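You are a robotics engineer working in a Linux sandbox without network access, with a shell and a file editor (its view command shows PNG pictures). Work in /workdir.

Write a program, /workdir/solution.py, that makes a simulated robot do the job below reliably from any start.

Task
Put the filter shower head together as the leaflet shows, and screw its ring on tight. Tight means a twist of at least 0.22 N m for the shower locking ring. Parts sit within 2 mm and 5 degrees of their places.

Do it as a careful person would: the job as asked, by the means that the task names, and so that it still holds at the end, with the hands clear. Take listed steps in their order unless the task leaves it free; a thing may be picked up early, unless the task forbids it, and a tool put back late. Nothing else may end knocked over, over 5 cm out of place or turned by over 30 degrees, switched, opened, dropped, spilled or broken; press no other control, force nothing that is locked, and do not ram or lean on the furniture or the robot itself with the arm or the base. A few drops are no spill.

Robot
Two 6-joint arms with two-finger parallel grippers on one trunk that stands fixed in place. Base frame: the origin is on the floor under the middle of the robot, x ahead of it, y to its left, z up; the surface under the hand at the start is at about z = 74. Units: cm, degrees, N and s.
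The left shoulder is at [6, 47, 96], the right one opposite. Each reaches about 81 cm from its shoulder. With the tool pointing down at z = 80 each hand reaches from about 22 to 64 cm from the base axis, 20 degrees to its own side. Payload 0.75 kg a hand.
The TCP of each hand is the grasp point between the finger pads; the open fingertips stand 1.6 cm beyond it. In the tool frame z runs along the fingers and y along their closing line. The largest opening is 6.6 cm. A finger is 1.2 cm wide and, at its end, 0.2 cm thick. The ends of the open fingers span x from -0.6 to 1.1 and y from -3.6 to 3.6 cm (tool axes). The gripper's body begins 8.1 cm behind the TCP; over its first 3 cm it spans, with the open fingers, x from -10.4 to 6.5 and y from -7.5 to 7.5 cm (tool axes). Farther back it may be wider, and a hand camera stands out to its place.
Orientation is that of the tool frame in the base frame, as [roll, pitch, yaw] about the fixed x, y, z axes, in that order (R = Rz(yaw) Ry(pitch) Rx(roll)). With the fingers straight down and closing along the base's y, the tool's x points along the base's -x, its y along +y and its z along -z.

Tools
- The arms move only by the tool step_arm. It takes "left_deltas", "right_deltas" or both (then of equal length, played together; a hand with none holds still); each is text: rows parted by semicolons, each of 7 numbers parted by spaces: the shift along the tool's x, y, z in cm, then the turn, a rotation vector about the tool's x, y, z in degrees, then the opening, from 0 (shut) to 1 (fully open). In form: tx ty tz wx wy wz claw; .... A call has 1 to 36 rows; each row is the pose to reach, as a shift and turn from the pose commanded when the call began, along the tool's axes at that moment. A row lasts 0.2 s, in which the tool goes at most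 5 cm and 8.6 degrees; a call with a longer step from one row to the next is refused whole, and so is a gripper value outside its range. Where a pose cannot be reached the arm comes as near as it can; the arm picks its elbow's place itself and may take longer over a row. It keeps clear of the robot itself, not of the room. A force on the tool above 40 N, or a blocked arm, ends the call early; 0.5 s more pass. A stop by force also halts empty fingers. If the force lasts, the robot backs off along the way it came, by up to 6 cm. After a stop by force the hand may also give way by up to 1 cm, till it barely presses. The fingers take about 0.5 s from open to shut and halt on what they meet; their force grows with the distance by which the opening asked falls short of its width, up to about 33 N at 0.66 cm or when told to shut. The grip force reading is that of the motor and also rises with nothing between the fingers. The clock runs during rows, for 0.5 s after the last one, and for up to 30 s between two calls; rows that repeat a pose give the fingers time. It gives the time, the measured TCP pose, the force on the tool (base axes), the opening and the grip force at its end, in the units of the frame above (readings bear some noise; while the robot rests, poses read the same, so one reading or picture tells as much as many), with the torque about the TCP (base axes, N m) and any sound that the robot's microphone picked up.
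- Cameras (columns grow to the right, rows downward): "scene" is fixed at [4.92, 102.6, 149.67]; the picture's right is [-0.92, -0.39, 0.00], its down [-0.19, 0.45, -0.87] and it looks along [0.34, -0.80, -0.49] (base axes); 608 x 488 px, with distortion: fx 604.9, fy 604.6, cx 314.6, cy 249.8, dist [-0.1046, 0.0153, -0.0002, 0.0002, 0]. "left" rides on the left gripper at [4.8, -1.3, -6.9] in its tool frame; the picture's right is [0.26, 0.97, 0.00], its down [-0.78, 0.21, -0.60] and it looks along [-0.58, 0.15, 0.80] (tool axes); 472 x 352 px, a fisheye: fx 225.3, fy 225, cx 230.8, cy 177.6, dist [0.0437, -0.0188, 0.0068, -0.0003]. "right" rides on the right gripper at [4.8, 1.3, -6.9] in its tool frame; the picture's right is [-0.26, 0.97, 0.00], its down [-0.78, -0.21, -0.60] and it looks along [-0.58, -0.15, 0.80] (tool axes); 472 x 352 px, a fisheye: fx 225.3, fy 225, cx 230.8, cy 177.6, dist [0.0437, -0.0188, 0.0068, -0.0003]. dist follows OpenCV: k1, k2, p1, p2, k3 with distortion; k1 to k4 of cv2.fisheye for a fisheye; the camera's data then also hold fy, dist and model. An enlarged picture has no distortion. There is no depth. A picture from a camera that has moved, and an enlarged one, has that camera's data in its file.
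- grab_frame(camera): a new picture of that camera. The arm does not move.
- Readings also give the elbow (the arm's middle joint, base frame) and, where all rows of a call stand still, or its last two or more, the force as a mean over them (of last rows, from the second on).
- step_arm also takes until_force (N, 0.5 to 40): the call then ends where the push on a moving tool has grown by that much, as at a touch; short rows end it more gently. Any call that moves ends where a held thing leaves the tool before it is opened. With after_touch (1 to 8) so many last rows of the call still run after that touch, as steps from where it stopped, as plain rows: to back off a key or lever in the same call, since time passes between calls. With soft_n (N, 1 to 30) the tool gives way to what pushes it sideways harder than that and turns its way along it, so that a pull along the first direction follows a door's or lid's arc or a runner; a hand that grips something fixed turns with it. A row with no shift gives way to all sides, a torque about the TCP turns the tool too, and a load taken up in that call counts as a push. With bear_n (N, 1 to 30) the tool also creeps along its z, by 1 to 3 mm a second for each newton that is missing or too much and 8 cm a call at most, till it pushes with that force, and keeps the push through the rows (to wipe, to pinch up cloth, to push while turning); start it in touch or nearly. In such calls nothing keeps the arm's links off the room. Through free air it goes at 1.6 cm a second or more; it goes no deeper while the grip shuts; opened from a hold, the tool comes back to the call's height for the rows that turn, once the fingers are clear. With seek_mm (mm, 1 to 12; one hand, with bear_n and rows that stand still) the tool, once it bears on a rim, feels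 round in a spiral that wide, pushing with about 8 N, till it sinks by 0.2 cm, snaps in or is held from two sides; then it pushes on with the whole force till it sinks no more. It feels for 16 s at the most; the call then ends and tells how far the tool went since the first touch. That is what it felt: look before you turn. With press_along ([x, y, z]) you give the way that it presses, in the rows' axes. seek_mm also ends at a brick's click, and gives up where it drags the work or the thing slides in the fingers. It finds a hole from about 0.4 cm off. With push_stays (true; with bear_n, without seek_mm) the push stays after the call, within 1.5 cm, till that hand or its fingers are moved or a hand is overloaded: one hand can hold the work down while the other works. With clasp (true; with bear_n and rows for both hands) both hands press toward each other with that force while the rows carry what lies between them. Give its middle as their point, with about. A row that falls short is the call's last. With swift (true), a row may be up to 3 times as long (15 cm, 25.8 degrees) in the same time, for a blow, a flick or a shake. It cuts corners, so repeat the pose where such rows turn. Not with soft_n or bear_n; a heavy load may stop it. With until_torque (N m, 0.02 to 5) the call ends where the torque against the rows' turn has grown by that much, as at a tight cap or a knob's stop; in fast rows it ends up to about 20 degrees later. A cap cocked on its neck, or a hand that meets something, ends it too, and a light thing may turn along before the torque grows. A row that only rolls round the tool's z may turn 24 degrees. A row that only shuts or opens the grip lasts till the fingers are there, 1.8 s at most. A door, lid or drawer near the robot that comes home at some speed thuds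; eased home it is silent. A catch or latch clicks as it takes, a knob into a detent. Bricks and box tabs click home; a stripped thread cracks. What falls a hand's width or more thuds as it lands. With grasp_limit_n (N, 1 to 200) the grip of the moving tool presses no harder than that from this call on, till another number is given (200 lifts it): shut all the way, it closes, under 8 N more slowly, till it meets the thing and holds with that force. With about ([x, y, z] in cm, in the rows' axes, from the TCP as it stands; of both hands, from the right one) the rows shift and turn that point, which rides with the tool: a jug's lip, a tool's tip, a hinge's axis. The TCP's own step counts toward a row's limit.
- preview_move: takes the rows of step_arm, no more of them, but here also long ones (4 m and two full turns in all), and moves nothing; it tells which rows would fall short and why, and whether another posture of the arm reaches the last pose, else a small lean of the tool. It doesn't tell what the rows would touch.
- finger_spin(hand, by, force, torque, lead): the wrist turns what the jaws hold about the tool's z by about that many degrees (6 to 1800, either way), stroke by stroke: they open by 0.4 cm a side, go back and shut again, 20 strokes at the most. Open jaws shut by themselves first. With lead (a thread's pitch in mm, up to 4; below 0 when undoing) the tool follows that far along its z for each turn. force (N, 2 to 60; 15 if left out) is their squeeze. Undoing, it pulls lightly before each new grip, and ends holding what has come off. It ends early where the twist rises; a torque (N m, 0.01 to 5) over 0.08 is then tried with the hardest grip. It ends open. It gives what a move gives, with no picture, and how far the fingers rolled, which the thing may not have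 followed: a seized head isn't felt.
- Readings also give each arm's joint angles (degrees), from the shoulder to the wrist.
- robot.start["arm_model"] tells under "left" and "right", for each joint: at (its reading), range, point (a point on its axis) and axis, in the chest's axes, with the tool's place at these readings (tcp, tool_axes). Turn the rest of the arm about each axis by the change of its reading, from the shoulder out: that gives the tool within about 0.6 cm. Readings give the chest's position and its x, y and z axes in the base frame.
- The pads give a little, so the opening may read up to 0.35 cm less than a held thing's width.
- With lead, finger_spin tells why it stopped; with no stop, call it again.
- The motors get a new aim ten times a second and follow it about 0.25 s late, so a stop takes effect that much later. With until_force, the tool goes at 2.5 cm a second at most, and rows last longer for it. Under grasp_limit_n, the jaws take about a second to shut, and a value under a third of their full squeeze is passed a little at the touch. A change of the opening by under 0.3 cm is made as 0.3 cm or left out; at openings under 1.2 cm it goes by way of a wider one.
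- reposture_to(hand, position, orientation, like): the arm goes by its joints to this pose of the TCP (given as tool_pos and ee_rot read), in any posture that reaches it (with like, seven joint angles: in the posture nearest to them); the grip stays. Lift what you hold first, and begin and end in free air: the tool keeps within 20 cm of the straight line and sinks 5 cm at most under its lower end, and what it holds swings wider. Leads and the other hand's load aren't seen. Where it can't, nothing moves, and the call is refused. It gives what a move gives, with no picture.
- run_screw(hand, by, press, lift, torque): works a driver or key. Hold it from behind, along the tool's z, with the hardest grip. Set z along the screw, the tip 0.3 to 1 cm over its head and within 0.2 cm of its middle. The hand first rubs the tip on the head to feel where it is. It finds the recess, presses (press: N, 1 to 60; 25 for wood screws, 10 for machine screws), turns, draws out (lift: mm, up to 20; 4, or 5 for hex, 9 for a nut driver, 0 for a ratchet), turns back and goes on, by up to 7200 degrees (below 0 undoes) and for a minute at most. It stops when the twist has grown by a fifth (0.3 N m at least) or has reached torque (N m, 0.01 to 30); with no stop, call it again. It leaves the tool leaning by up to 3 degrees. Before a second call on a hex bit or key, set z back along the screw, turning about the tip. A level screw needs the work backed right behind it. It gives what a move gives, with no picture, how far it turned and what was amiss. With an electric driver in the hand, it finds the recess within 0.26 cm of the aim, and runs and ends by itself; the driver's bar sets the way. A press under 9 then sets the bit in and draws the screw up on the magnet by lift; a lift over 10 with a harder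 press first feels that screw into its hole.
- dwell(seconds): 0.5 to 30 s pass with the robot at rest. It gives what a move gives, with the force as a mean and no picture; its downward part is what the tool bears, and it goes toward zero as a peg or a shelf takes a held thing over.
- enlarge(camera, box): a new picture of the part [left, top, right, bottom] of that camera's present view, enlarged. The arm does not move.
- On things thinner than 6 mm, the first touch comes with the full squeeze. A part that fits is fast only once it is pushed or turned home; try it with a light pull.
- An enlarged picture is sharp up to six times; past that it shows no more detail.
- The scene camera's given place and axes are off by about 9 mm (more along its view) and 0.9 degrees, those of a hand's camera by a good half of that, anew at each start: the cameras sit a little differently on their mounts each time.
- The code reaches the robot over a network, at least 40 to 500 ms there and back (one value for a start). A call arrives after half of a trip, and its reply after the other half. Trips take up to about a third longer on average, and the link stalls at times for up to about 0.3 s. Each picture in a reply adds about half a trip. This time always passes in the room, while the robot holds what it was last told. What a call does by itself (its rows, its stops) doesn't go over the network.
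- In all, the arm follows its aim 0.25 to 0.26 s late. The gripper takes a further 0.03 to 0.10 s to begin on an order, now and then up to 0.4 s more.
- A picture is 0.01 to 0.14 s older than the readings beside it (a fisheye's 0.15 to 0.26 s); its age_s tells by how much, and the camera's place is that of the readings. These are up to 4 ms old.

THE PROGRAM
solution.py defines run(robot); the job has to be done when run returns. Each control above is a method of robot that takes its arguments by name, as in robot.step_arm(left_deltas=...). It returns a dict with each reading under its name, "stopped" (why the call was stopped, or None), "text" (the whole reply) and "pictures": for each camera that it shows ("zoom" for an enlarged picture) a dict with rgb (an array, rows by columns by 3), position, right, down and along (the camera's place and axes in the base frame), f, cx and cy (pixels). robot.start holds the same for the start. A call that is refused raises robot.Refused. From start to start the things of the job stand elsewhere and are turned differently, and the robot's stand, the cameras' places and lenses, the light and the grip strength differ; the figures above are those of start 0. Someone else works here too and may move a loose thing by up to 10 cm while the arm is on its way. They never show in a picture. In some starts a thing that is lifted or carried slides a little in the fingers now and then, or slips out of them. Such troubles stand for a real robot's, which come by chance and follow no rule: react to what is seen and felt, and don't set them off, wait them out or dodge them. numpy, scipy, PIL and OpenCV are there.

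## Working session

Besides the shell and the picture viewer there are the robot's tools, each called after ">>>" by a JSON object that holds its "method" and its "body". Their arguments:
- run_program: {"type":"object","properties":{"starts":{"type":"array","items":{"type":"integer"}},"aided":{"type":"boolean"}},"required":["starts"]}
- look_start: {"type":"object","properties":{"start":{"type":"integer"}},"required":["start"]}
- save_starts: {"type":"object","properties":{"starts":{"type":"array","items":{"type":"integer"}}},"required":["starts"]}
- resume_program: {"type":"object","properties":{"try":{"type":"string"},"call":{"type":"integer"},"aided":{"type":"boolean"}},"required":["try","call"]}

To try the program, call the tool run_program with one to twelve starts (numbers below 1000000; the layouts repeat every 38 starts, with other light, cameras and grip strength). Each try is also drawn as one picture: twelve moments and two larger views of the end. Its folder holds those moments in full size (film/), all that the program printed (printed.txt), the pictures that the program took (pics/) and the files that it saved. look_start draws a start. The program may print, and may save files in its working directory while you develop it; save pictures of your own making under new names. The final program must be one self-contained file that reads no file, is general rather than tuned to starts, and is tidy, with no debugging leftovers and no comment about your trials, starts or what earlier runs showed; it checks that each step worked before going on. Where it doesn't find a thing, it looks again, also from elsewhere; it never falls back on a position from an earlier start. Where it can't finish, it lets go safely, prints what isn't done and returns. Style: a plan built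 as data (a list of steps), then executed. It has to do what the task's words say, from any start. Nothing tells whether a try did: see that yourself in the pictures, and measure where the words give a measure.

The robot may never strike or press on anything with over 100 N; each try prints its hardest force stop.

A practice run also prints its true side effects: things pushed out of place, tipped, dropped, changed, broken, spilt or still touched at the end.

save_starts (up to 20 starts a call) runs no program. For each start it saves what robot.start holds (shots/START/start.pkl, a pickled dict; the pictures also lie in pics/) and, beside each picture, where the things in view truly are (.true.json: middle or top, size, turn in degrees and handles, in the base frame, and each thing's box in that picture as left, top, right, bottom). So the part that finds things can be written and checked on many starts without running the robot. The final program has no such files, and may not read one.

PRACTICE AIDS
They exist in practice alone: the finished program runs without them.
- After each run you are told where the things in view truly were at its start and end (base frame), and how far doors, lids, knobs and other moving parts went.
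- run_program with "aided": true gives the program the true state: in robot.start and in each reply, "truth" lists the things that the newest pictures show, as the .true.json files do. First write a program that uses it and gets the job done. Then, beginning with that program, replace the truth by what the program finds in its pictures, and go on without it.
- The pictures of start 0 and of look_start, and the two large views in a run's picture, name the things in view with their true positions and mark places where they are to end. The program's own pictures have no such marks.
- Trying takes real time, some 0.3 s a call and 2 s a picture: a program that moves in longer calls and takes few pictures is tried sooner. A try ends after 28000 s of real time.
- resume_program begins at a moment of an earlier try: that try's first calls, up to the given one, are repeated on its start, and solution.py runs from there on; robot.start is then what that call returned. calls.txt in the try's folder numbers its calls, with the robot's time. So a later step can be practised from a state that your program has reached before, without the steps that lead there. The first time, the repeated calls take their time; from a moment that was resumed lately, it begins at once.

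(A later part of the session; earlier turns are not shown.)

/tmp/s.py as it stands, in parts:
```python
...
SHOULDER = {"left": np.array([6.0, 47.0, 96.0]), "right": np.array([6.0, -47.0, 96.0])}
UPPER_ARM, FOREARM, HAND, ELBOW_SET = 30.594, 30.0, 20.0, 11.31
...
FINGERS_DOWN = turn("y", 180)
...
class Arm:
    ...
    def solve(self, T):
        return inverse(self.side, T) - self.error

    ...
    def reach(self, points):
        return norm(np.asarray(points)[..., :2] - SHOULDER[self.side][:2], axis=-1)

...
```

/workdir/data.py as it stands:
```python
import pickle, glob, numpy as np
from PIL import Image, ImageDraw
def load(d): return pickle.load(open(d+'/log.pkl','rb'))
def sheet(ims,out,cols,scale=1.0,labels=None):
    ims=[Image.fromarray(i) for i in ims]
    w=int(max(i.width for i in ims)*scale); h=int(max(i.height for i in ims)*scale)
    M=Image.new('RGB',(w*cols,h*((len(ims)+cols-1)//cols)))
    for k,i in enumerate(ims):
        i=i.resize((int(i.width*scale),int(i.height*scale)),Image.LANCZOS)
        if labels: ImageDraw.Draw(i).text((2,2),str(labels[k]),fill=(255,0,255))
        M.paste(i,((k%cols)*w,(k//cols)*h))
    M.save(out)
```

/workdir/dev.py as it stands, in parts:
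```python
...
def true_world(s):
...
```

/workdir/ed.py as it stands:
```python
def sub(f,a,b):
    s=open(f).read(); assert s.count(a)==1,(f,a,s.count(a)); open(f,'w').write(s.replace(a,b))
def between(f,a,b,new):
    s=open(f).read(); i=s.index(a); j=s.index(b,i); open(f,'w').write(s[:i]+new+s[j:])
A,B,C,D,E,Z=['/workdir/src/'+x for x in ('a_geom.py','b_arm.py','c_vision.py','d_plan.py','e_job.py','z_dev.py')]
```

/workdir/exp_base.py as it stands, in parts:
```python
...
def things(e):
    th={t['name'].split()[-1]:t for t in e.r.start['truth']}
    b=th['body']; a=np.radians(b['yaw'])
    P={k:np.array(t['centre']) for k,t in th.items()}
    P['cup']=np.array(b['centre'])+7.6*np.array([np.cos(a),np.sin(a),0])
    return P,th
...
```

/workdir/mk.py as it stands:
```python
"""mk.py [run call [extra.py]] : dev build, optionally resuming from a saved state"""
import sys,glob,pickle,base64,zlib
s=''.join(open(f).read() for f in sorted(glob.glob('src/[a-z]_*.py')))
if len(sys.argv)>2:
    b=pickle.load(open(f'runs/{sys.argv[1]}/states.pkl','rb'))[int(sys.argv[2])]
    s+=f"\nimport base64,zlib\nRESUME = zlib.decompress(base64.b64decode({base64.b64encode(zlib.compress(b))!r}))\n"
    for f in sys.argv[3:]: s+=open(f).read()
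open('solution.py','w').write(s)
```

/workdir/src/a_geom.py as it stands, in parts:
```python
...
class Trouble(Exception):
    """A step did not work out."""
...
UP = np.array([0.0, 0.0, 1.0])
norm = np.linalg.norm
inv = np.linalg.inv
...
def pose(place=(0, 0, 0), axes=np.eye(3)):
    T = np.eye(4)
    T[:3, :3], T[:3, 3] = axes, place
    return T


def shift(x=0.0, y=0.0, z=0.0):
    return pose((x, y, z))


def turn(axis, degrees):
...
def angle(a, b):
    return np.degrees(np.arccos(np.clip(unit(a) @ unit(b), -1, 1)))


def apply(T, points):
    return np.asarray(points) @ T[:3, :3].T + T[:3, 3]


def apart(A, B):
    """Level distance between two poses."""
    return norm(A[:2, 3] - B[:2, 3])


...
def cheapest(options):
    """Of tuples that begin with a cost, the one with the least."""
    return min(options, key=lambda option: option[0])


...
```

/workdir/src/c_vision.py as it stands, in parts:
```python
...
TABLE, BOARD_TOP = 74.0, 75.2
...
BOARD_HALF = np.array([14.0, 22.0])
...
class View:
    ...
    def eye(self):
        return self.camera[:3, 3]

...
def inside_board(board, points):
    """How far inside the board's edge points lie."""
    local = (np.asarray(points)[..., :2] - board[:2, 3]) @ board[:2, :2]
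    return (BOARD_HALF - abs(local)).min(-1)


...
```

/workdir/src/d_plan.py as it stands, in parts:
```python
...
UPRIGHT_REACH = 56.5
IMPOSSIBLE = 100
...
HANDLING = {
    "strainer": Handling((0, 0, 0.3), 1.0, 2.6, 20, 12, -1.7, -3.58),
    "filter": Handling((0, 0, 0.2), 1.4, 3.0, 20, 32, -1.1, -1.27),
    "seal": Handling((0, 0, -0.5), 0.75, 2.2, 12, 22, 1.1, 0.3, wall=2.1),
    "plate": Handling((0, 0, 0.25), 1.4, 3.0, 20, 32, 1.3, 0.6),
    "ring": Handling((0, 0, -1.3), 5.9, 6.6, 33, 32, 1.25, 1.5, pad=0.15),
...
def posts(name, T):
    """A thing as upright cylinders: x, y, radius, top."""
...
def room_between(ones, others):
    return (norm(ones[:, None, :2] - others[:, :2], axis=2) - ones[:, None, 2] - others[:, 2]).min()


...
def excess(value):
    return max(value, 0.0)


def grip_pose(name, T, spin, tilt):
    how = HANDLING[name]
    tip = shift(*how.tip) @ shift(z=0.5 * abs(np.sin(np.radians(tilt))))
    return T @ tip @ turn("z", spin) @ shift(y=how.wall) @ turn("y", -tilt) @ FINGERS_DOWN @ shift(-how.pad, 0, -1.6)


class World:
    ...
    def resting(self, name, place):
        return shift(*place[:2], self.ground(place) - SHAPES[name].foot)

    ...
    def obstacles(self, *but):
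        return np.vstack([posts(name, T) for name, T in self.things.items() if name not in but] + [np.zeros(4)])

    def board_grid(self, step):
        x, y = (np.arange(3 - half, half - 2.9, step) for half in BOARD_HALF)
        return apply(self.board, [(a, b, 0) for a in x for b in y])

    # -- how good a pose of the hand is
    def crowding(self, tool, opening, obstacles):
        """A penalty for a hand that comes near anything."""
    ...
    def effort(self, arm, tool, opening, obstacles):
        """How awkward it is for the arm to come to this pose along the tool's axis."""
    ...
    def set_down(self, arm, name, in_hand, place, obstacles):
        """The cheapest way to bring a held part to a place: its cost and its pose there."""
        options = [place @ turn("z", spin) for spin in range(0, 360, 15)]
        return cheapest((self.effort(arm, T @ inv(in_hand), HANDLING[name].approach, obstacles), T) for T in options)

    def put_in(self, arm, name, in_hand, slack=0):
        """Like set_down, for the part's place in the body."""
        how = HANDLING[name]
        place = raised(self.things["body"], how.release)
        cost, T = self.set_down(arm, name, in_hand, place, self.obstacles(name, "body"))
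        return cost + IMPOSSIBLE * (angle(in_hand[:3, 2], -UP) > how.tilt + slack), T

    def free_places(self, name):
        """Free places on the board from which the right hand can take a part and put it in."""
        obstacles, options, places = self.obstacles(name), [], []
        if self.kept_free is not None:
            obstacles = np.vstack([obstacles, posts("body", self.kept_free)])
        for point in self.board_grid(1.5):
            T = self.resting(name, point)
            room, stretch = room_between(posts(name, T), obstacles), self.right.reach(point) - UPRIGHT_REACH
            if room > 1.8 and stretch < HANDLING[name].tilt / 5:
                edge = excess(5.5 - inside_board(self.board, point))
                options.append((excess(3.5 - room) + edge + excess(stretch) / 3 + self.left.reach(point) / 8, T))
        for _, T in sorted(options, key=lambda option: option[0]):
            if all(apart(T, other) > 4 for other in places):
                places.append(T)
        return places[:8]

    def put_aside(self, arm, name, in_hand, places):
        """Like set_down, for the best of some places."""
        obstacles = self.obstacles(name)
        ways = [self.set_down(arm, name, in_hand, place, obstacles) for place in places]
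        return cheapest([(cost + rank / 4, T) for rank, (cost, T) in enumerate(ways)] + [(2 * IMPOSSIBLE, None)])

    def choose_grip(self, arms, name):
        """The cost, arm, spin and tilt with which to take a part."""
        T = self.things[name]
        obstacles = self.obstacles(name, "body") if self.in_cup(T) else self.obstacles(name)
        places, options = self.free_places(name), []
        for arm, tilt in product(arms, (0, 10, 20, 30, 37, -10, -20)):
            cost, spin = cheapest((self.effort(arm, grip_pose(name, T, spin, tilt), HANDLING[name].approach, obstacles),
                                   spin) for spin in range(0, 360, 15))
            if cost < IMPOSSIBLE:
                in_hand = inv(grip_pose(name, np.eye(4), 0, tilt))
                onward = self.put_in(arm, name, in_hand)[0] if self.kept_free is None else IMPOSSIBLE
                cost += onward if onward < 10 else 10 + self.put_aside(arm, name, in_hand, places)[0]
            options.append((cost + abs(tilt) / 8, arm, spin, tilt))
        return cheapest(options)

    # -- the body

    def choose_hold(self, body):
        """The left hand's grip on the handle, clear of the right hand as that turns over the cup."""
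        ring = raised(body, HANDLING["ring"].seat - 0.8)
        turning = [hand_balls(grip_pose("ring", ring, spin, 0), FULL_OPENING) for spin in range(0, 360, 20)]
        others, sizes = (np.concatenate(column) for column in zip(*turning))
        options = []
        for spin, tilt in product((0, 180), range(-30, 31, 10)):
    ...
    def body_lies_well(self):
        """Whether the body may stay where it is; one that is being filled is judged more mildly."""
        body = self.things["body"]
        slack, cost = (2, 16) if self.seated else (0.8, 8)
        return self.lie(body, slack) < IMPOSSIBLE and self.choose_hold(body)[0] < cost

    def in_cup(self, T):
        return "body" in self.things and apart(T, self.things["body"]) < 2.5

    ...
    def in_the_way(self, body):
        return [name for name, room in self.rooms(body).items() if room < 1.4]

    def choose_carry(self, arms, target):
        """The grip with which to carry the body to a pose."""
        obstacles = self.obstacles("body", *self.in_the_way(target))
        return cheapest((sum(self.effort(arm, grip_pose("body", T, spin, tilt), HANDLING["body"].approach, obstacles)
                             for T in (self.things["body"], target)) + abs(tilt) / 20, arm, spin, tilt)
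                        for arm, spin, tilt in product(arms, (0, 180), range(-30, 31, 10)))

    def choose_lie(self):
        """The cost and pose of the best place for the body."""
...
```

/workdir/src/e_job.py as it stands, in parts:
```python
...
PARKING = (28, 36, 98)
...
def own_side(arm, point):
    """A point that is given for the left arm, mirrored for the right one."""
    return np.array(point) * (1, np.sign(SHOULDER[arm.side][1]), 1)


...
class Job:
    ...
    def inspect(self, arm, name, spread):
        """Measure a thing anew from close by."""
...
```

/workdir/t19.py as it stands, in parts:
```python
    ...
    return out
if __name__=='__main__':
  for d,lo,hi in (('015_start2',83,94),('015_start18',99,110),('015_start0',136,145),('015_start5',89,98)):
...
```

View /workdir/runs/029_start21/film.png

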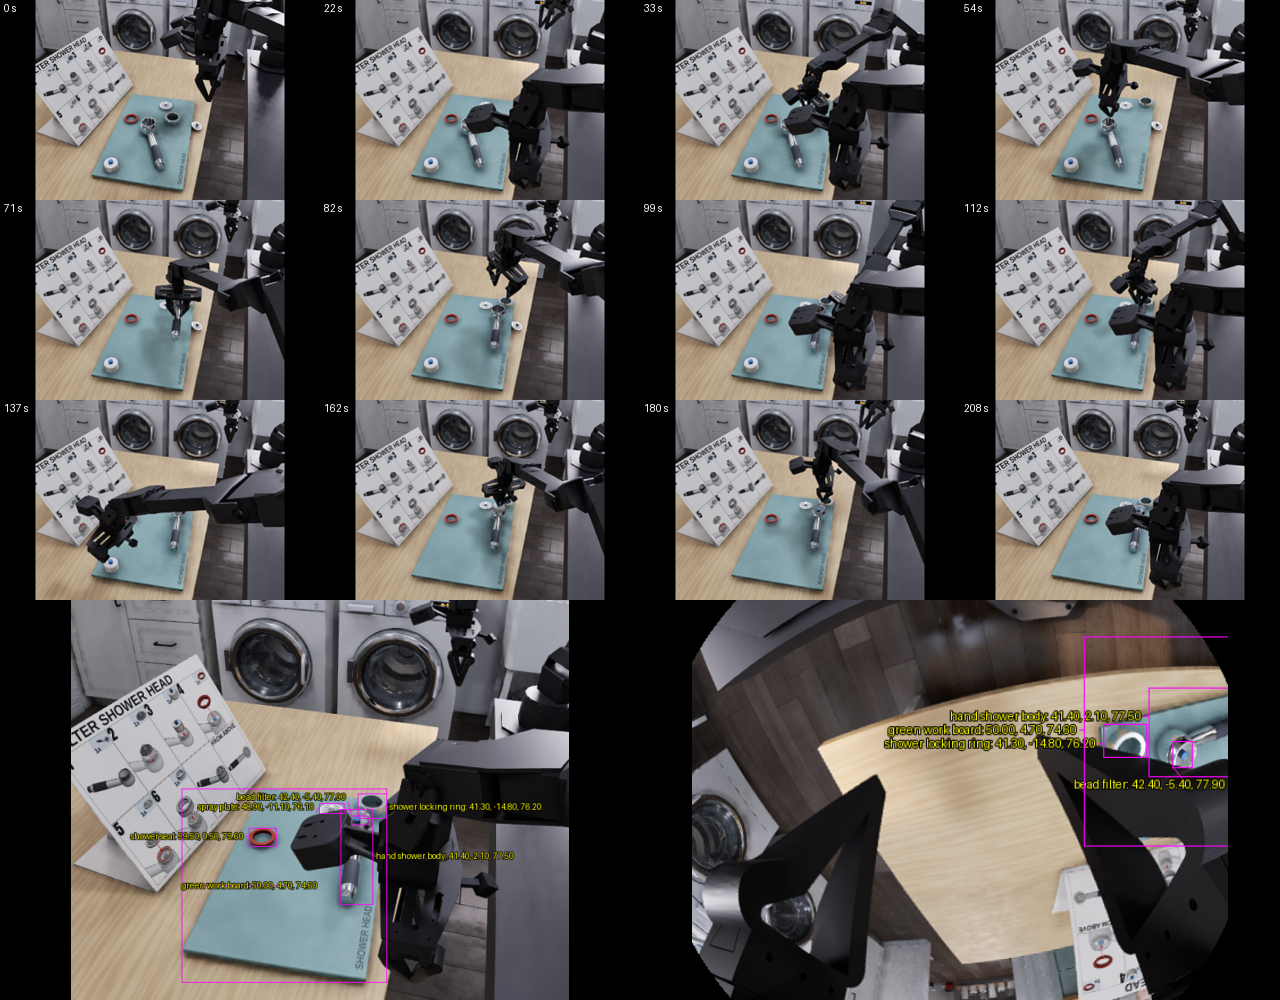

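```bash
cd /workdir; ls runs/029_start21; cat runs/029_start21/calls.txt | cut -c1-150 | tail -45; cat dev.py | head -60; cat lay.py
```

```text
calls.txt
film
film.png
pics
printed.txt
solution.py
96 155.4 s enlarge
97 157.8 s step_arm
98 159.3 s step_arm
99 161.9 s step_arm
100 163.8 s step_arm
101 166.3 s step_arm
102 168.2 s step_arm
103 169.5 s step_arm
104 170.8 s step_arm
105 174.1 s step_arm
106 174.2 s enlarge
107 175.9 s step_arm
108 178.4 s step_arm
109 178.6 s enlarge
110 179.0 s enlarge
111 179.6 s enlarge
112 180.2 s enlarge
113 180.8 s enlarge
114 181.4 s enlarge
115 182.0 s enlarge
116 182.5 s enlarge
117 183.2 s enlarge
118 186.7 s step_arm
119 186.9 s enlarge
120 187.4 s enlarge
121 189.3 s step_arm
122 189.5 s enlarge
123 190.0 s enlarge
124 191.9 s step_arm
125 192.0 s enlarge
126 192.5 s enlarge
127 194.3 s step_arm
128 194.4 s enlarge
129 194.9 s enlarge
130 196.8 s step_arm
131 196.9 s enlarge
132 197.4 s enlarge
133 199.3 s step_arm
134 199.5 s enlarge
135 199.9 s enlarge
136 201.7 s step_arm
137 201.8 s enlarge
138 202.4 s enlarge
139 205.3 s step_arm
140 207.8 s step_arm
import glob,pickle
for _f in sorted(glob.glob('/workdir/src/[a-y]_*.py')): exec(open(_f).read())
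from data import load,sheet
np.set_printoptions(suppress=True,linewidth=170,precision=2)
def notes(d): return pickle.load(open(d+'/notes.pkl','rb'))
def draw(v,shape,T,size=360,crop=3.8,im=None):
    P,_=v.outline(shape,T,60); c=v.pixels(T[:3,3]); h=crop*v.f/((T[:3,3]-v.eye)@v.camera[:3,2]); k=size/2/h
    M=np.array([[k,0,size/2-k*c[0]],[0,k,size/2-k*c[1]]])
    im=cv2.warpAffine(v.rgb,M,(size,size),flags=cv2.INTER_CUBIC)
    fr=cv2.warpAffine(v.free,M,(size,size)); im[fr==0]=im[fr==0]//2+np.uint8([0,0,70])
    for u in v.pixels(P)*k+M[:,2]: cv2.circle(im,(int(u[0]*16),int(u[1]*16)),13,(255,0,255),-1,cv2.LINE_AA,4)
    return im
def true_world(s):
    import json
    st=pickle.load(open(f'/workdir/shots/{s}/start.pkl','rb')); th={}
    for f in glob.glob(f'/workdir/shots/{s}/pics/*.true.json'):
        for t in json.load(open(f))['things']: th[t['name'].split()[-1]]=t
    R=type('R',(),{'start':st}); arms=[Arm(R,'left'),Arm(R,'right')]; w=World(*arms)
    for k,sh in SHAPES.items():
        t=th[k]; T=pose(t['centre'])@shift(z=-(sh.top+sh.foot)/2)
        if k=='body': T=T@turn('z',t['yaw'])@shift(7.6)
        w.things[k]=T
    b=th['board']; w.board=shift(*b['centre'][:2],BOARD_TOP)@turn('z',(b['yaw']+45)%90-45)
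    for k in SHAPES:
        if th[k]['tilt']>3:
            l=apply(inv(w.board),w.things[k][:3,3])[:2]; i=np.argmin(BOARD_HALF-abs(l)); d=w.board[:3,i]*np.sign(l[i]); t=np.radians(th[k]['tilt'])
            w.things[k]=stood(w.things[k],UP*np.cos(t)+d*np.sin(t))
    return w,arms,th
def view_of(log,k):
    v=View(log[k['pic']][2]['pictures']['zoom'],k['camera']); v.free=np.unpackbits(k['free']).reshape(v.free.shape); v.cover=[(Shape(*c),T) for c,T in k['cover']]; return v
import json,glob,numpy as np,pickle
for s in range(20):
    T={}
    for f in glob.glob(f'shots/{s}/pics/*.true.json'):
        j=json.load(open(f))
        j=j if isinstance(j,list) else j.get('things',j)
        for t in j: T[t['name'].split()[-1]]=t
    o='%2d '%s
    for k in ['board','body','strainer','filter','seal','plate','ring']:
        if k not in T: o+=k[:3]+' -- '; continue
        t=T[k]; c=t.get('centre')
        if k=='body':
            a=np.radians(t['yaw']); o+='cup(%.0f,%.0f) y%.0f '%(c[0]+7.6*np.cos(a),c[1]+7.6*np.sin(a),t['yaw'])
        else: o+='%s(%.0f,%.0f%s) '%(k[:3],c[0],c[1],' t%.0f'%t['tilt'] if t.get('tilt',0)>3 else '')
    print(o)
```

```bash
cd /workdir && python3 lay.py && cat > t45.py <<'EOF'
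from dev import *
w,arms,th=true_world(14)
w.board=shift(50,4.7,BOARD_TOP)@turn('z',5)
w.things={'body':w.resting('body',np.array([42.4,-5.5,0]))@turn('z',-82),'plate':w.resting('plate',np.array([48.9,-11.1,0])),'ring':w.resting('ring',np.array([41.3,-14.8,0])),'seal':w.resting('seal',np.array([59.5,.5,0]))}
w.seated={'strainer':-3.58,'filter':-1.27}
print(w.choose_grip(arms,'seal'))
T=w.things['seal']; ob=w.obstacles('seal')
for arm in arms:
  for tilt in (30,37,42,45,50,55):
    c,s=cheapest((w.effort(arm,grip_pose('seal',T,s,tilt),2.2,ob),s) for s in range(0,360,5))
    tool=grip_pose('seal',T,s,tilt)
    in_hand=inv(grip_pose('seal',np.eye(4),0,tilt))
    print(arm.side,tilt,round(c,1),s,arm.solve(tool),norm(tool[:3,3]-HAND*tool[:3,2]-SHOULDER[arm.side]).round(1),w.put_aside(arm,'seal',in_hand,w.free_places('seal'))[0])
print([T[:2,3] for T in w.free_places('seal')])
EOF
python3 t45.py; grep -h "^ *[0-9]* *[0-9.]* choose" runs/02[1-8]*/trace.txt | awk '{print $4,$5,$7}' | sort | uniq -c
```

```text
 0 boa(46,6) cup(47,7) y-63 str(59,-12) fil(59,15) sea(49,-16 t25) pla(31,3 t33) rin(39,-1) 
 1 boa(40,9) cup(41,9) y-63 str(51,7) fil(50,29) sea(34,-14 t25) pla(47,-8) rin(34,1) 
 2 boa(41,-5) cup(36,-2) y-89 str(50,-2) fil(51,8) sea(32,-21) pla(32,-29 t12) rin(35,-12) 
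 3 boa(52,0) cup(53,0) y-66 str(38,2) fil(61,5) sea(48,-14) pla(41,-18) rin(45,-7) 
 4 boa(40,-3) cup(38,13) y52 str(54,11) fil(54,-6) sea(29,-19) pla(48,-20) rin(39,-12) 
 5 boa(40,8) cup(36,11) y-84 str(51,8) fil(49,22) sea(29,-21) pla(35,-8) rin(45,-3) 
 6 boa(46,2) cup(46,8) y-15 str(42,-15) fil(57,10) sea(44,-28) pla(31,-8 t31) rin(40,-5) 
 7 boa(46,11) cup(47,11) y-66 str(31,-8 t29) fil(56,12) sea(44,-10) pla(52,-11) rin(39,3) 
 8 boa(40,14) cup(41,14) y-63 str(30,-8) fil(44,-4) sea(54,11) pla(45,-14) rin(34,7) 
 9 boa(44,12) cup(48,15) y5 str(37,-10 t32) fil(52,28) sea(57,15) pla(51,-8) rin(44,3) 
10 boa(40,3) cup(43,8) y2 str(37,-18) fil(53,-3) sea(54,-10) pla(35,17) rin(44,-6) 
11 boa(35,5) cup(31,7) y-100 str(49,8) fil(47,26) sea(46,-1) pla(41,-19 t13) rin(29,-4) 
12 boa(40,2) cup(49,7) y3 str(38,-14) fil(50,24) sea(50,-2) pla(41,-21 t22) rin(34,-6) 
13 boa(36,-0) cup(28,15) y115 str(41,-24 t23) fil(49,3) sea(28,-17) pla(48,-9) rin(29,-7) 
14 boa(50,4) cup(51,4) y-64 str(35,-5 t24) fil(61,21) sea(60,-8) pla(56,-18) rin(45,-6) 
15 boa(45,4) cup(46,4) y-61 str(59,1) fil(31,-2) sea(33,-26) pla(48,-18) rin(39,-4) 
16 boa(46,1) cup(46,1) y-65 str(58,-19) fil(56,21) sea(56,-9) pla(40,-22 t28) rin(39,-7) 
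17 boa(34,5) cup(35,5) y-63 str(20,4) fil(43,21) sea(47,12) pla(47,-12) rin(30,-5) 
18 boa(41,-3) cup(46,3) y16 str(31,-21) fil(49,-11) sea(53,-19) pla(38,-28) rin(35,-10) 
19 boa(45,1) cup(46,1) y-62 str(38,-23 t29) fil(55,14) sea(31,-13 t33) pla(54,-14) rin(40,-8) 
(np.float64(15.990740698916866), <dev.Arm object at 0x7f5c4573ce10>, 45, 37)
left 30 117.5 330 [-40.95  73.17  25.15   6.89  52.34 -13.73] 60.2 200
left 37 0.2 320 [-39.14  65.37  43.73  -0.92  33.91   1.45] 58.2 193.89889497068808
left 42 0.2 320 [-39.12  62.42  52.16  -1.48  23.42   2.01] 56.8 180.93435664901142
left 45 0.3 325 [-40.47  60.96  56.8   12.74  17.78 -16.02] 55.9 173.89770942223967
left 50 1.0 335 [-43.61  60.34  61.07  55.15  17.33 -66.1 ] 55.0 163.5311384807732
left 55 7.0 355 [-49.81  65.63  53.    68.7   38.29 -93.26] 56.6 155.00960929026996
right 30 143.9 55 [ 41.22  79.68  11.97   7.96  59.32 -16.07] 60.8 0.6248321069521502
right 37 0.3 45 [42.91 67.41 39.56  2.14 36.07 -3.4 ] 58.8 1.0896253932812874
right 42 0.3 40 [44.09 64.58 47.7  -6.27 25.93  8.68] 57.6 1.9346764591362153
right 45 0.3 40 [44.15 63.21 52.11 -8.62 19.97 11.05] 56.8 2.0201914855824064
right 50 1.6 75 [ 34.32  66.51  48.03  55.48  37.31 -78.07] 57.5 2.116818270292722
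right 55 7.4 75 [ 33.54  66.07  52.04  68.23  35.73 -90.67] 56.8 2.2258349328091245
[array([ 55.64, -13.88])]
      5 body left -20)
     69 body left -30)
     72 body left 0)
      4 body left 10)
      2 body left 20)
     16 filter left 0)
     29 filter left 10)
     11 filter left 20)
      1 filter left 30)
     10 filter right 0)
      8 filter right 20)
      8 plate left 0)
      2 plate right -10)
     67 plate right 0)
      6 plate right 10)
     37 ring left 0)
      5 ring left 10)
      2 ring left 20)
      7 ring left 30)
     87 ring right 0)
     10 ring right 10)
      2 ring right 30)
     16 seal left 0)
     10 seal left 10)
     56 seal right 0)
      4 seal right 10)
      6 seal right 20)
      2 strainer left -10)
     11 strainer left 0)
      8 strainer left 10)
      2 strainer left 30)
      3 strainer right -10)
     55 strainer right 0)
      6 strainer right 10)
      4 strainer right 20)
```

```bash
cd /workdir && nproc && cat > mc.py <<'EOF'
"""planner-only Monte Carlo: mc.py first count"""
import os; os.environ['OMP_NUM_THREADS']=os.environ['OPENBLAS_NUM_THREADS']='1'
from dev import *
import sys,time,inspect
from multiprocessing import Pool
def aside(w,arm,name,in_hand):
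    if 'places' in inspect.signature(w.put_aside).parameters: return w.put_aside(arm,name,in_hand,w.free_places(name))
    return w.put_aside(arm,name,in_hand)
def scene(seed):
    r=np.random.default_rng(seed); w,arms,th=true_world(int(r.choice([0,3,14,3,14,6,7,15,16,19,9,1,4,11,12,13,17,18])))
    for a in arms: a.error=r.normal(0,1,6)*(1,1.5,2,2,2,2); a.joints=a.solve(pose(own_side(a,PARKING))@FINGERS_DOWN)
    D=shift(*r.uniform(-1.5,1.5,2)); w.board=D@w.board; w.things={k:D@w.things[k] for k in ('body','ring')}
    for k in r.permutation(['strainer','filter','seal','plate']):
        while True:
            p=apply(w.board,(r.uniform(-14,14),r.uniform(-30,20),0)); T=w.resting(k,p)
            if 20<p[0]<62 and room_between(posts(k,T),w.obstacles())>2.5: break
        w.things[str(k)]=T
    return w,arms
def go(seed):
    t0=time.time(); w,arms=scene(seed); out=[]; start={k:T[:2,3].round(0).tolist() for k,T in w.things.items()}
    def take(name):
        c,arm,spin,tilt=w.choose_grip(arms,name); out.append(f'{name[:3]}:{arm.side[0]}{tilt}')
        if c>=IMPOSSIBLE: raise Trouble(f'grip {name} {c:.0f}')
        tool=grip_pose(name,w.things[name],spin,tilt)
        ob=w.obstacles(name); cr=w.crowding(tool,HANDLING[name].approach,ob)
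        if cr>8: out.append(f'CROWD{cr:.0f}')
        return arm,inv(tool)@w.things.pop(name)
    def down(arm,name,ih):
        c,T=aside(w,arm,name,ih)
        if c>=IMPOSSIBLE: raise Trouble(f'down {name}')
        w.things[name]=T; out.append('v(%.0f,%.0f%s)'%(*T[:2,3],'T'*int(inside_board(w.board,T[:3,3])<0)))
    try:
        if not w.body_lies_well():
            c,target=w.choose_lie()
            if c>=IMPOSSIBLE: raise Trouble('lie')
            w.kept_free=target; out.append('lie%.0f(%.0f,%.0f)'%(c,*target[:2,3]))
            for name in w.in_the_way(target): arm,ih=take(name); down(arm,name,ih)
            if w.choose_carry(arms,target)[0]>=IMPOSSIBLE: raise Trouble('carry')
            w.things['body']=target; w.kept_free=None
        for name in ('strainer','filter','seal','plate','ring'):
            for n in range(5):
                arm,ih=take(name)
                if w.put_in(arm,name,ih,slack=6)[0]<IMPOSSIBLE: w.seated[name]=HANDLING[name].seat; break
                down(arm,name,ih)
            else: raise Trouble('loop '+name)
        res='ok'
    except Trouble as e: res='FAIL '+str(e)+' '+str(start)
    return f'{seed} b({w.board[0,3]:.0f},{w.board[1,3]:.0f}) {time.time()-t0:.0f}s '+' '.join(out)+' '+res
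if __name__=='__main__':
    a,n=map(int,sys.argv[1:3])
    with Pool(os.cpu_count()) as p:
        for line in p.imap(go,range(a,a+n)): print(line,flush=True)
EOF
time timeout 560 python3 mc.py 0 100 > mc0.txt; grep -c ok$ mc0.txt; grep FAIL mc0.txt | cut -c1-290; grep -c CROWD mc0.txt
```

```text
2
96
34 b(51,1) 2s lie14(42,-6) rin:r0 v(44,-15) str:r0 fil:r10 sea:r0 pla:l37 FAIL grip plate 107 {'body': [52.0, 1.0], 'ring': [44.0, -6.0], 'filter': [54.0, -14.0], 'strainer': [57.0, -28.0], 'plate': [61.0, 0.0], 'seal': [38.0, 4.0]}
47 b(53,1) 3s lie22(44,-7) rin:r0 v(51,-14) fil:r10 v(43,-17) sea:r20 v(58,-16) str:l0 FAIL grip strainer 147 {'body': [54.0, 1.0], 'ring': [46.0, -7.0], 'strainer': [59.0, 16.0], 'filter': [44.0, 1.0], 'seal': [42.0, 9.0], 'plate': [59.0, 7.0]}
81 b(53,-0) 1s lie19(44,-6) rin:r0 v(51,-12) str:r-20 FAIL grip strainer 103 {'body': [54.0, -0.0], 'ring': [47.0, -8.0], 'plate': [60.0, -20.0], 'filter': [52.0, -20.0], 'seal': [43.0, -15.0], 'strainer': [43.0, 8.0]}
98 b(46,10) 1s lie12(36,1) rin:r10 v(46,-1) str:l-20 FAIL grip strainer 120 {'body': [47.0, 10.0], 'ring': [39.0, 3.0], 'seal': [39.0, -18.0], 'filter': [39.0, -5.0], 'strainer': [56.0, 1.0], 'plate': [45.0, -12.0]}
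0
real	2m34.845s
user	5m3.552s
sys	0m0.297s
```

```bash
cd /workdir && cp -r src src_029 && cat > e6.py <<'EOF'
from ed import *
sub(D,'''    tip = shift(*how.tip) @ shift(z=0.5 * abs(np.sin(np.radians(tilt))))
    return T @ tip @ turn("z", spin) @ shift(y=how.wall) @ turn("y", -tilt) @ FINGERS_DOWN @ shift(-how.pad, 0, -1.6)
''','''    corner = 0.5 * np.sin(np.radians(tilt))
    tip = T @ shift(*how.tip) @ turn("z", spin) @ shift(corner, how.wall, abs(corner))
    return tip @ turn("y", -tilt) @ FINGERS_DOWN @ shift(-how.pad, 0, -1.6)


def lean_needed(arm, points):
    """About how far the hand has to lean outward to reach points on the board."""
    return 2.5 * np.maximum(arm.reach(points) - UPRIGHT_REACH, 0)
''')
sub(D,'''    def board_grid(self, step):
        x, y = (np.arange(3 - half, half - 2.9, step) for half in BOARD_HALF)
        return apply(self.board, [(a, b, 0) for a in x for b in y])
''','''    def board_grid(self, step, beside=()):
        """Points on the board, and on the table at some distances from its right edge."""
        x, y = (np.arange(3 - half, half - 2.9, step) for half in BOARD_HALF)
        return apply(self.board, [(a, b, 0) for a in x for b in np.r_[y, -BOARD_HALF[1] - np.array(beside)]])
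''')
between(D,'    def free_places(self, name):','    # -- the body','''    def free_places(self, name):
        """Free places for a part, each with the cost of taking it from there and putting it in."""
        cup = self.things.get("body") if self.kept_free is None else self.kept_free
        obstacles, limit, options = self.obstacles(name), HANDLING[name].tilt - 4, []
        arms = [self.right]
        if cup is not None:
            obstacles = np.vstack([obstacles, posts("body", cup)])
            arms += [self.left] * int(lean_needed(self.left, cup[:3, 3]) < limit)
        for point in self.board_grid(1.5, beside=(5.5, 7)):
            T, inside = self.resting(name, point), inside_board(self.board, point)
            room, lean = room_between(posts(name, T), obstacles), min(lean_needed(arm, point) for arm in arms)
            if room > 1.5:
                footing = excess(5.5 - abs(inside)) + 2 * (inside < 0)
                options.append((excess(3.5 - room) ** 2 + footing + lean / 8 + 8 * (lean > limit), T))
        return sorted(options, key=lambda option: option[0])

    def put_aside(self, arm, name, in_hand, places):
        """Like set_down, for the best of some places."""
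        lean, obstacles = angle(in_hand[:3, 2], -UP), self.obstacles(name)
        ways = []
        for onward, place in places:
            if (len(ways) < 8 and lean_needed(arm, place[:3, 3]) < lean + 3
                    and all(apart(place, T) > 3.5 for _, T in ways)):
                cost, T = self.set_down(arm, name, in_hand, place, obstacles)
                ways.append((cost + onward, T))
        return cheapest(ways + [(2 * IMPOSSIBLE, None)])

    def choose_grip(self, arms, name):
        """The cost, arm, spin and tilt with which to take a part."""
        T = self.things[name]
        obstacles = self.obstacles(name, "body") if self.in_cup(T) else self.obstacles(name)
        places, options = self.free_places(name), []
        for arm, tilt in product(arms, (0, 10, 20, 30, 37, 44, 50, -10, -20)):
            cost, spin = cheapest((self.effort(arm, grip_pose(name, T, spin, tilt), HANDLING[name].approach, obstacles),
                                   spin) for spin in range(0, 360, 15))
            if cost < IMPOSSIBLE:
                in_hand = inv(grip_pose(name, np.eye(4), 0, tilt))
                onward = self.put_in(arm, name, in_hand)[0] if self.kept_free is None else IMPOSSIBLE
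                cost += onward if onward < 10 else 10 + self.put_aside(arm, name, in_hand, places)[0]
            options.append((cost + abs(tilt) / 8 + excess(tilt - 30) / 2, arm, spin, tilt))
        return cheapest(options)

''')
EOF
python3 e6.py && time timeout 575 python3 mc.py 0 100 > mc1.txt; grep -c ok$ mc1.txt; grep FAIL mc1.txt | cut -c1-290; grep -c CROWD mc1.txt; for f in mc0 mc1; do grep -o 'v(' $f.txt | wc -l; done;  grep -E '^(34|47|81|98) ' mc1.txt; grep -E '[lr](37|44|50)' mc1.txt | cut -c1-170
```

```text
100
0
60
65
34 b(51,1) 4s lie14(42,-6) rin:r0 v(44,-15) str:r0 fil:r10 sea:r0 pla:l44 v(51,17) pla:l20 rin:r0 ok
47 b(53,1) 7s lie22(44,-7) rin:r0 v(49,-15) fil:r10 v(58,-16) sea:r20 v(54,-8) str:l10 v(49,4) str:r30 v(59,-29T) str:r0 fil:r10 sea:r10 pla:l30 rin:r0 ok
81 b(53,-0) 5s lie19(44,-6) rin:r0 v(51,-12) str:r30 v(60,-29T) str:r0 fil:r0 sea:r0 pla:r10 rin:r0 ok
98 b(46,10) 4s lie12(36,1) rin:l0 v(51,20) str:l30 v(44,5) str:l0 fil:r0 sea:r0 pla:r0 rin:l0 ok
11 b(50,3) 3s lie11(41,-6) rin:r0 v(39,-27T) str:r0 fil:r37 sea:r0 pla:r10 rin:r0 ok
34 b(51,1) 4s lie14(42,-6) rin:r0 v(44,-15) str:r0 fil:r10 sea:r0 pla:l44 v(51,17) pla:l20 rin:r0 ok
74 b(50,-1) 4s lie12(41,-6) rin:r0 v(50,-11) str:r0 fil:r10 sea:r0 pla:r37 rin:r0 ok
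92 b(45,1) 4s lie7(36,1) str:l0 fil:r37 sea:r0 pla:r0 rin:r0 ok
real	3m55.320s
user	7m42.258s
sys	0m0.243s
```

```bash
cd /workdir && sed -i 's/r.uniform(-30,20),0))/r.uniform(-30,28),0))/; s/20<p\[0\]<62/20<p[0]<64/' mc.py && time timeout 575 python3 mc.py 100 220 > mc2.txt; grep -c ok$ mc2.txt; wc -l mc2.txt; grep FAIL mc2.txt | cut -c1-330; grep CROWD mc2.txt; grep -E '[lr](37|44|50)' mc2.txt | cut -c1-170
```

```text
217
220 mc2.txt
148 b(51,-0) 2s lie12(42,-6) rin:r0 v(48,-16) str:r44 FAIL grip strainer 114 {'body': [52.0, -0.0], 'ring': [45.0, -7.0], 'seal': [64.0, -23.0], 'filter': [46.0, -26.0], 'strainer': [63.0, -2.0], 'plate': [46.0, 25.0]}
191 b(53,1) 6s lie17(44,-8) rin:r0 v(51,-15) str:l0 v(46,15) str:l0 v(46,15) str:l0 v(46,15) str:l0 v(46,15) str:l0 v(46,15) FAIL loop strainer {'body': [54.0, 1.0], 'ring': [47.0, -6.0], 'seal': [46.0, -23.0], 'plate': [64.0, -11.0], 'strainer': [54.0, 20.0], 'filter': [40.0, 3.0]}
273 b(51,3) 7s lie16(43,-6) rin:r0 v(50,-13) sea:r10 v(50,-25T) str:l0 v(48,8) str:l0 v(48,8) str:l0 v(48,8) str:l0 v(48,8) str:l0 v(48,8) FAIL loop strainer {'body': [52.0, 3.0], 'ring': [46.0, -7.0], 'filter': [63.0, -4.0], 'strainer': [51.0, 29.0], 'seal': [43.0, 3.0], 'plate': [38.0, 29.0]}
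114 b(49,3) 3s lie11(41,-5) rin:r0 v(49,-10) str:r0 fil:l20 sea:r0 pla:r37 rin:r0 ok
148 b(51,-0) 2s lie12(42,-6) rin:r0 v(48,-16) str:r44 FAIL grip strainer 114 {'body': [52.0, -0.0], 'ring': [45.0, -7.0], 'seal': [64.0, -23.0], 'filter': [46.0, -26.0], 
155 b(49,3) 6s lie13(41,-5) rin:r0 v(46,-13) str:l10 fil:l10 sea:l37 v(53,14) sea:l10 pla:l20 rin:r0 ok
199 b(46,5) 5s lie9(38,-2) rin:r0 v(45,-7) str:r0 fil:l10 sea:r0 pla:r37 rin:r0 ok
213 b(52,-0) 4s lie12(42,-6) rin:r0 v(48,-16) str:r37 v(55,-13) str:r10 fil:l20 sea:r20 pla:l20 rin:r0 ok
233 b(52,0) 3s lie13(43,-7) rin:r0 v(50,-16) str:r0 fil:l37 sea:r20 pla:r0 rin:r0 ok
255 b(52,1) 6s lie13(43,-6) rin:r0 v(53,-15) str:l0 v(47,7) str:r30 v(60,-28T) str:r0 fil:r37 sea:r0 pla:r0 rin:r0 ok
264 b(50,2) 5s lie12(41,-4) rin:r0 v(47,-14) str:r30 v(56,-15) str:r10 fil:l44 v(52,15) fil:l10 sea:r0 pla:r10 rin:r0 ok
288 b(50,4) 4s lie11(41,-6) rin:r0 v(50,-9) str:l37 v(39,-14) str:r0 fil:r10 sea:r0 pla:l20 rin:r0 ok
294 b(50,3) 5s lie14(41,-6) rin:r0 v(51,-13) str:r0 fil:r44 v(42,16) fil:l20 sea:l20 pla:l20 rin:r0 ok
301 b(51,4) 5s lie14(41,-3) rin:r0 v(49,-10) str:r20 v(54,-23T) str:r0 fil:r50 v(50,9) fil:l10 sea:r0 pla:l10 rin:r0 ok
318 b(51,4) 6s lie16(42,-6) rin:r0 v(45,-24T) str:r20 v(49,-9) str:r0 fil:r44 v(48,9) fil:l20 sea:r0 pla:l20 rin:r0 ok
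real	8m40.234s
user	17m6.600s
sys	0m0.403s
```

```bash
cd /workdir && cat > e7.py <<'EOF'
from ed import *
sub(D,'''options.append((excess(3.5 - room) ** 2 + footing + lean / 8 + 8 * (lean > limit), T))''','''options.append((excess(3.5 - room) ** 2 + footing + (lean / 8 if lean < limit else 10 + lean / 2), T))''')
between(D,'        ways = []\n        for onward, place in places:','    def choose_grip','''        choice, tried = (2 * IMPOSSIBLE, None), []
        for onward, place in places:
            if onward > choice[0] - 1 or len(tried) > 30:
                break
            if lean_needed(arm, place[:3, 3]) < lean + 3 and all(apart(place, other) > 3.5 for other in tried):
                tried.append(place)
                cost, T = self.set_down(arm, name, in_hand, place, obstacles)
                choice = cheapest([choice, (cost + onward, T)])
        return choice

''')
EOF
python3 e7.py && python3 - <<'EOF'
import mc
for s in (148,191,273,34,47,81,98): print(mc.go(s))
EOF
time timeout 500 python3 mc.py 400 220 > mc3.txt; grep -c ok$ mc3.txt; wc -l mc3.txt; grep FAIL mc3.txt | cut -c1-330; grep CROWD mc3.txt
```

```text
148 b(51,-0) 1s lie12(42,-6) rin:r0 v(43,-16) str:r44 FAIL grip strainer 114 {'body': [52.0, -0.0], 'ring': [45.0, -7.0], 'seal': [64.0, -23.0], 'filter': [46.0, -26.0], 'strainer': [63.0, -2.0], 'plate': [46.0, 25.0]}
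191 b(53,1) 3s lie17(44,-8) rin:r0 v(51,-15) str:l30 v(51,-5) str:r10 fil:r10 sea:r0 pla:r30 rin:r0 ok
273 b(51,3) 3s lie16(43,-6) rin:r0 v(50,-13) sea:r10 v(41,-25T) str:l20 v(48,-1) str:r-10 fil:r44 v(48,9) fil:l20 sea:r0 pla:l20 rin:r0 ok
34 b(51,1) 3s lie12(42,-6) rin:r0 v(44,-15) str:r10 fil:r10 sea:l30 v(48,9) sea:l20 pla:r0 rin:r0 ok
47 b(53,1) 3s lie18(44,-7) rin:r0 v(48,-15) fil:l0 v(54,18) str:l20 v(49,-2) str:r10 fil:l20 sea:l20 pla:r10 rin:r0 ok
81 b(53,-0) 3s lie15(44,-8) rin:r0 v(44,-18) str:r20 v(51,-12) str:r0 fil:r0 sea:r0 pla:r10 rin:r0 ok
98 b(46,10) 3s lie10(36,-2) rin:l0 v(48,26) str:l20 v(38,20) str:l10 fil:l10 sea:r0 pla:l10 rin:l10 ok
220
220 mc3.txt
real	6m54.863s
user	13m38.626s
sys	0m0.422s
```

```bash
cd /workdir && cat > t46.py <<'EOF'
import mc
from dev import *
st=pickle.load(open('shots/0/start.pkl','rb'))
for j in st['arm_model']['right']['joints'] if 'joints' in st['arm_model']['right'] else [st['arm_model']['right']]: print({k:v for k,v in j.items() if k in('at','range')})
w,arms=mc.scene(148)
c,t=w.choose_lie(); w.things['body']=t; w.things['ring']=w.resting('ring',np.array([43,-16.,0]))
T=w.things['strainer']; ob=w.obstacles('strainer'); print(T[:3,3],[a.error for a in arms])
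for arm in arms:
  for tilt in (37,44,50,55):
    c,s=cheapest((w.effort(arm,grip_pose('strainer',T,s,tilt),2.6,ob),s) for s in range(0,360,15))
    tool=grip_pose('strainer',T,s,tilt)
    in_hand=inv(grip_pose('strainer',np.eye(4),0,tilt))
    print(arm.side,tilt,round(c,1),s,arm.solve(tool),w.put_aside(arm,'strainer',in_hand,w.free_places('strainer'))[0])
EOF
python3 t46.py
```

```text
{'at': [54.28, 28.38, 0.0, 57.46, 0.01, 94.98, 54.03], 'range': [[-175.0, 175.0], [-104.0, 70.0], [0.0, 0.0], [2.0, 178.0], [-175.0, 175.0], [-105.0, 126.0], [-175.0, 175.0]]}
[63.41 -2.33 75.62] [array([-0.81,  3.5 ,  1.12,  0.28, -2.45, -3.68]), array([-2.76, -1.56, -0.68, -2.05,  4.37,  4.37])]
left 37 167.3 315 [-39.01  76.99  10.85  -4.31  53.17  10.37] 16.51604597773806
left 44 150.0 315 [-38.84  78.58  10.85  -5.81  44.65  11.64] 5.327323097594025
left 50 115.4 315 [-38.71  72.81  25.78  -9.49  29.67  15.42] 15.35522477050873
left 55 101.2 315 [-38.6   69.23  36.04 -17.23  18.34  23.23] 7.596857994286502
right 37 130.8 45 [ 39.19  78.47  20.09   9.07  42.83 -16.02] 1.1492878052092608
right 44 101.5 45 [ 38.9   69.46  41.67  15.19  23.7  -22.41] 2.015597134197915
right 50 102.9 60 [ 34.73  70.85  42.04  46.82  26.37 -63.71] 2.124568651217975
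right 55 101.6 60 [ 34.19  69.6   47.67  63.25  22.18 -80.14] 2.1876332390374356
```

```bash
cd /workdir && python3 mk.py && python3 -c "import solution;print('ok')"
```

```text
ok
```

>>> {"method": "run_program", "body": {"starts": [21,59,53,79], "aided": true}}

```text
start 21: the program ran to its end; ended at 489 s after 276 calls; force stops 0; side effects: none; picture: runs/030_start21/film.png
truly, at the start (base frame, cm): hand shower body middle [47.2, 11.4, 77.5], turned -60.0 degrees; mesh strainer middle [34.6, -3.1, 75.5], turned 6.0 degrees; bead filter middle [57.0, 23.5, 76.8], turned 167.0 degrees; shower seal middle [59.5, 0.5, 75.6], turned 76.0 degrees; spray plate middle [48.9, -11.1, 76.1], turned -110.0 degrees; shower locking ring middle [44.2, -3.3, 76.2], turned -85.0 degrees; green work board middle [50.0, 4.7, 74.6], turned -85.0 degrees
truly, at the end (base frame, cm): hand shower body middle [41.7, 1.5, 77.5], turned -79.0 degrees; mesh strainer middle [43.2, -6.0, 76.7], turned -12.0 degrees; bead filter middle [43.2, -6.0, 77.9], turned 151.0 degrees; spray plate middle [43.1, -6.0, 80.6], turned -97.0 degrees; shower locking ring middle [43.2, -6.0, 79.7], turned -81.0 degrees; boat funnel middle [49.5, 63.5, 76.2], turned -90.0 degrees; funnel crown middle [41.5, 71.1, 74.6], turned -90.0 degrees; green work board middle [50.0, 4.7, 74.6], turned -85.0 degrees
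Could not lay the body within reach: the body is not where it was

start 59: the program ran to its end; ended at 597 s after 373 calls; force stops 0; side effects: none; picture: runs/030_start59/film.png
truly, at the start (base frame, cm): hand shower body middle [47.2, 11.4, 77.5], turned -60.0 degrees; mesh strainer middle [34.6, -3.1, 75.5], turned 6.0 degrees; bead filter middle [57.0, 23.5, 76.8], turned 167.0 degrees; shower seal middle [59.5, 0.5, 75.6], turned 76.0 degrees; spray plate middle [48.9, -11.1, 76.1], turned -110.0 degrees; shower locking ring middle [44.2, -3.3, 76.2], turned -85.0 degrees; green work board middle [50.0, 4.7, 74.6], turned -85.0 degrees; boat funnel middle [49.5, 63.5, 76.2], turned -90.0 degrees; boat funnel middle [49.5, 69.0, 76.2], turned -90.0 degrees
truly, at the end (base frame, cm): hand shower body middle [41.2, 1.6, 77.5], turned -77.0 degrees; mesh strainer middle [42.9, -5.8, 76.7], turned -22.0 degrees; bead filter middle [42.9, -5.9, 77.9], turned 151.0 degrees; shower seal middle [42.8, -5.8, 79.7], turned 66.0 degrees; spray plate middle [42.9, -5.8, 80.6], turned -108.0 degrees; shower locking ring middle [42.9, -5.8, 79.7], turned -77.0 degrees; boat funnel middle [49.5, 63.5, 76.2], turned -90.0 degrees; funnel crown middle [41.5, 71.1, 74.6], turned -90.0 degrees; green work board middle [50.0, 4.7, 74.6], turned -85.0 degrees
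Could not put the filter in: the filter does not go in
Could not put the seal in: the seal is not seated
Could not put the locking ring on: the ring has caught on the way down

start 53: the program ran to its end; ended at 448 s after 279 calls; force stops 0; side effects: none; picture: runs/030_start53/film.png
truly, at the start (base frame, cm): hand shower body middle [42.3, 10.2, 77.5], turned -61.0 degrees; mesh strainer middle [58.6, 1.4, 76.1], turned 99.0 degrees; bead filter middle [31.4, -2.2, 76.8], turned 8.0 degrees; shower seal middle [33.3, -26.5, 74.4], turned -91.0 degrees; spray plate middle [47.5, -17.7, 76.1], turned -110.0 degrees; shower locking ring middle [39.0, -4.5, 76.2], turned -86.0 degrees; green work board middle [45.0, 3.5, 74.6], turned -86.0 degrees
truly, at the end (base frame, cm): hand shower body middle [40.0, 3.6, 77.5], turned -90.0 degrees; mesh strainer middle [40.0, -4.0, 76.7], turned 96.0 degrees; bead filter middle [40.0, -4.1, 77.9], turned -8.0 degrees; shower seal middle [40.0, -4.0, 79.7], turned -79.0 degrees; spray plate middle [40.0, -4.0, 80.6], turned -101.0 degrees; shower locking ring middle [40.0, -4.0, 79.7], turned -90.0 degrees; boat funnel middle [44.5, 63.5, 76.2], turned -90.0 degrees; green work board middle [45.0, 3.4, 74.6], turned -86.0 degrees; boat funnel middle [44.5, 69.0, 76.2], turned -90.0 degrees; funnel crown middle [36.5, 71.1, 74.6], turned -90.0 degrees

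start 79: the program ran to its end; ended at 502 s after 289 calls; force stops 0; side effects: none; picture: runs/030_start79/film.png
truly, at the start (base frame, cm): hand shower body middle [49.9, 7.2, 77.5], turned -66.0 degrees; mesh strainer middle [38.1, 2.2, 76.1], turned -134.0 degrees; bead filter middle [61.0, 4.9, 76.8], turned -172.0 degrees; shower seal middle [48.1, -14.0, 75.6], turned -4.0 degrees; spray plate middle [41.1, -17.7, 76.1], turned 176.0 degrees; shower locking ring middle [45.3, -7.1, 76.2], turned -91.0 degrees; green work board middle [51.9, 0.2, 74.6], turned -91.0 degrees
truly, at the end (base frame, cm): hand shower body middle [44.0, -0.2, 77.5], turned -100.0 degrees; mesh strainer middle [42.6, -7.6, 76.7], turned -146.0 degrees; bead filter middle [42.6, -7.7, 77.9], turned 160.0 degrees; shower seal middle [42.6, -7.6, 79.7], turned -19.0 degrees; spray plate middle [42.6, -7.6, 80.6], turned 178.0 degrees; shower locking ring middle [42.6, -7.6, 79.7], turned -85.0 degrees; boat funnel middle [49.5, 63.5, 76.2], turned -90.0 degrees
Could not lay the body within reach: the right arm was stopped: stopped in row 5 (right hand): the held thing left the tool; the commanded pose is now the measured one
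Could not put the filter in: the left arm was stopped: stopped in row 1 (left hand): the held thing left the tool; the commanded pose is now the measured one
```

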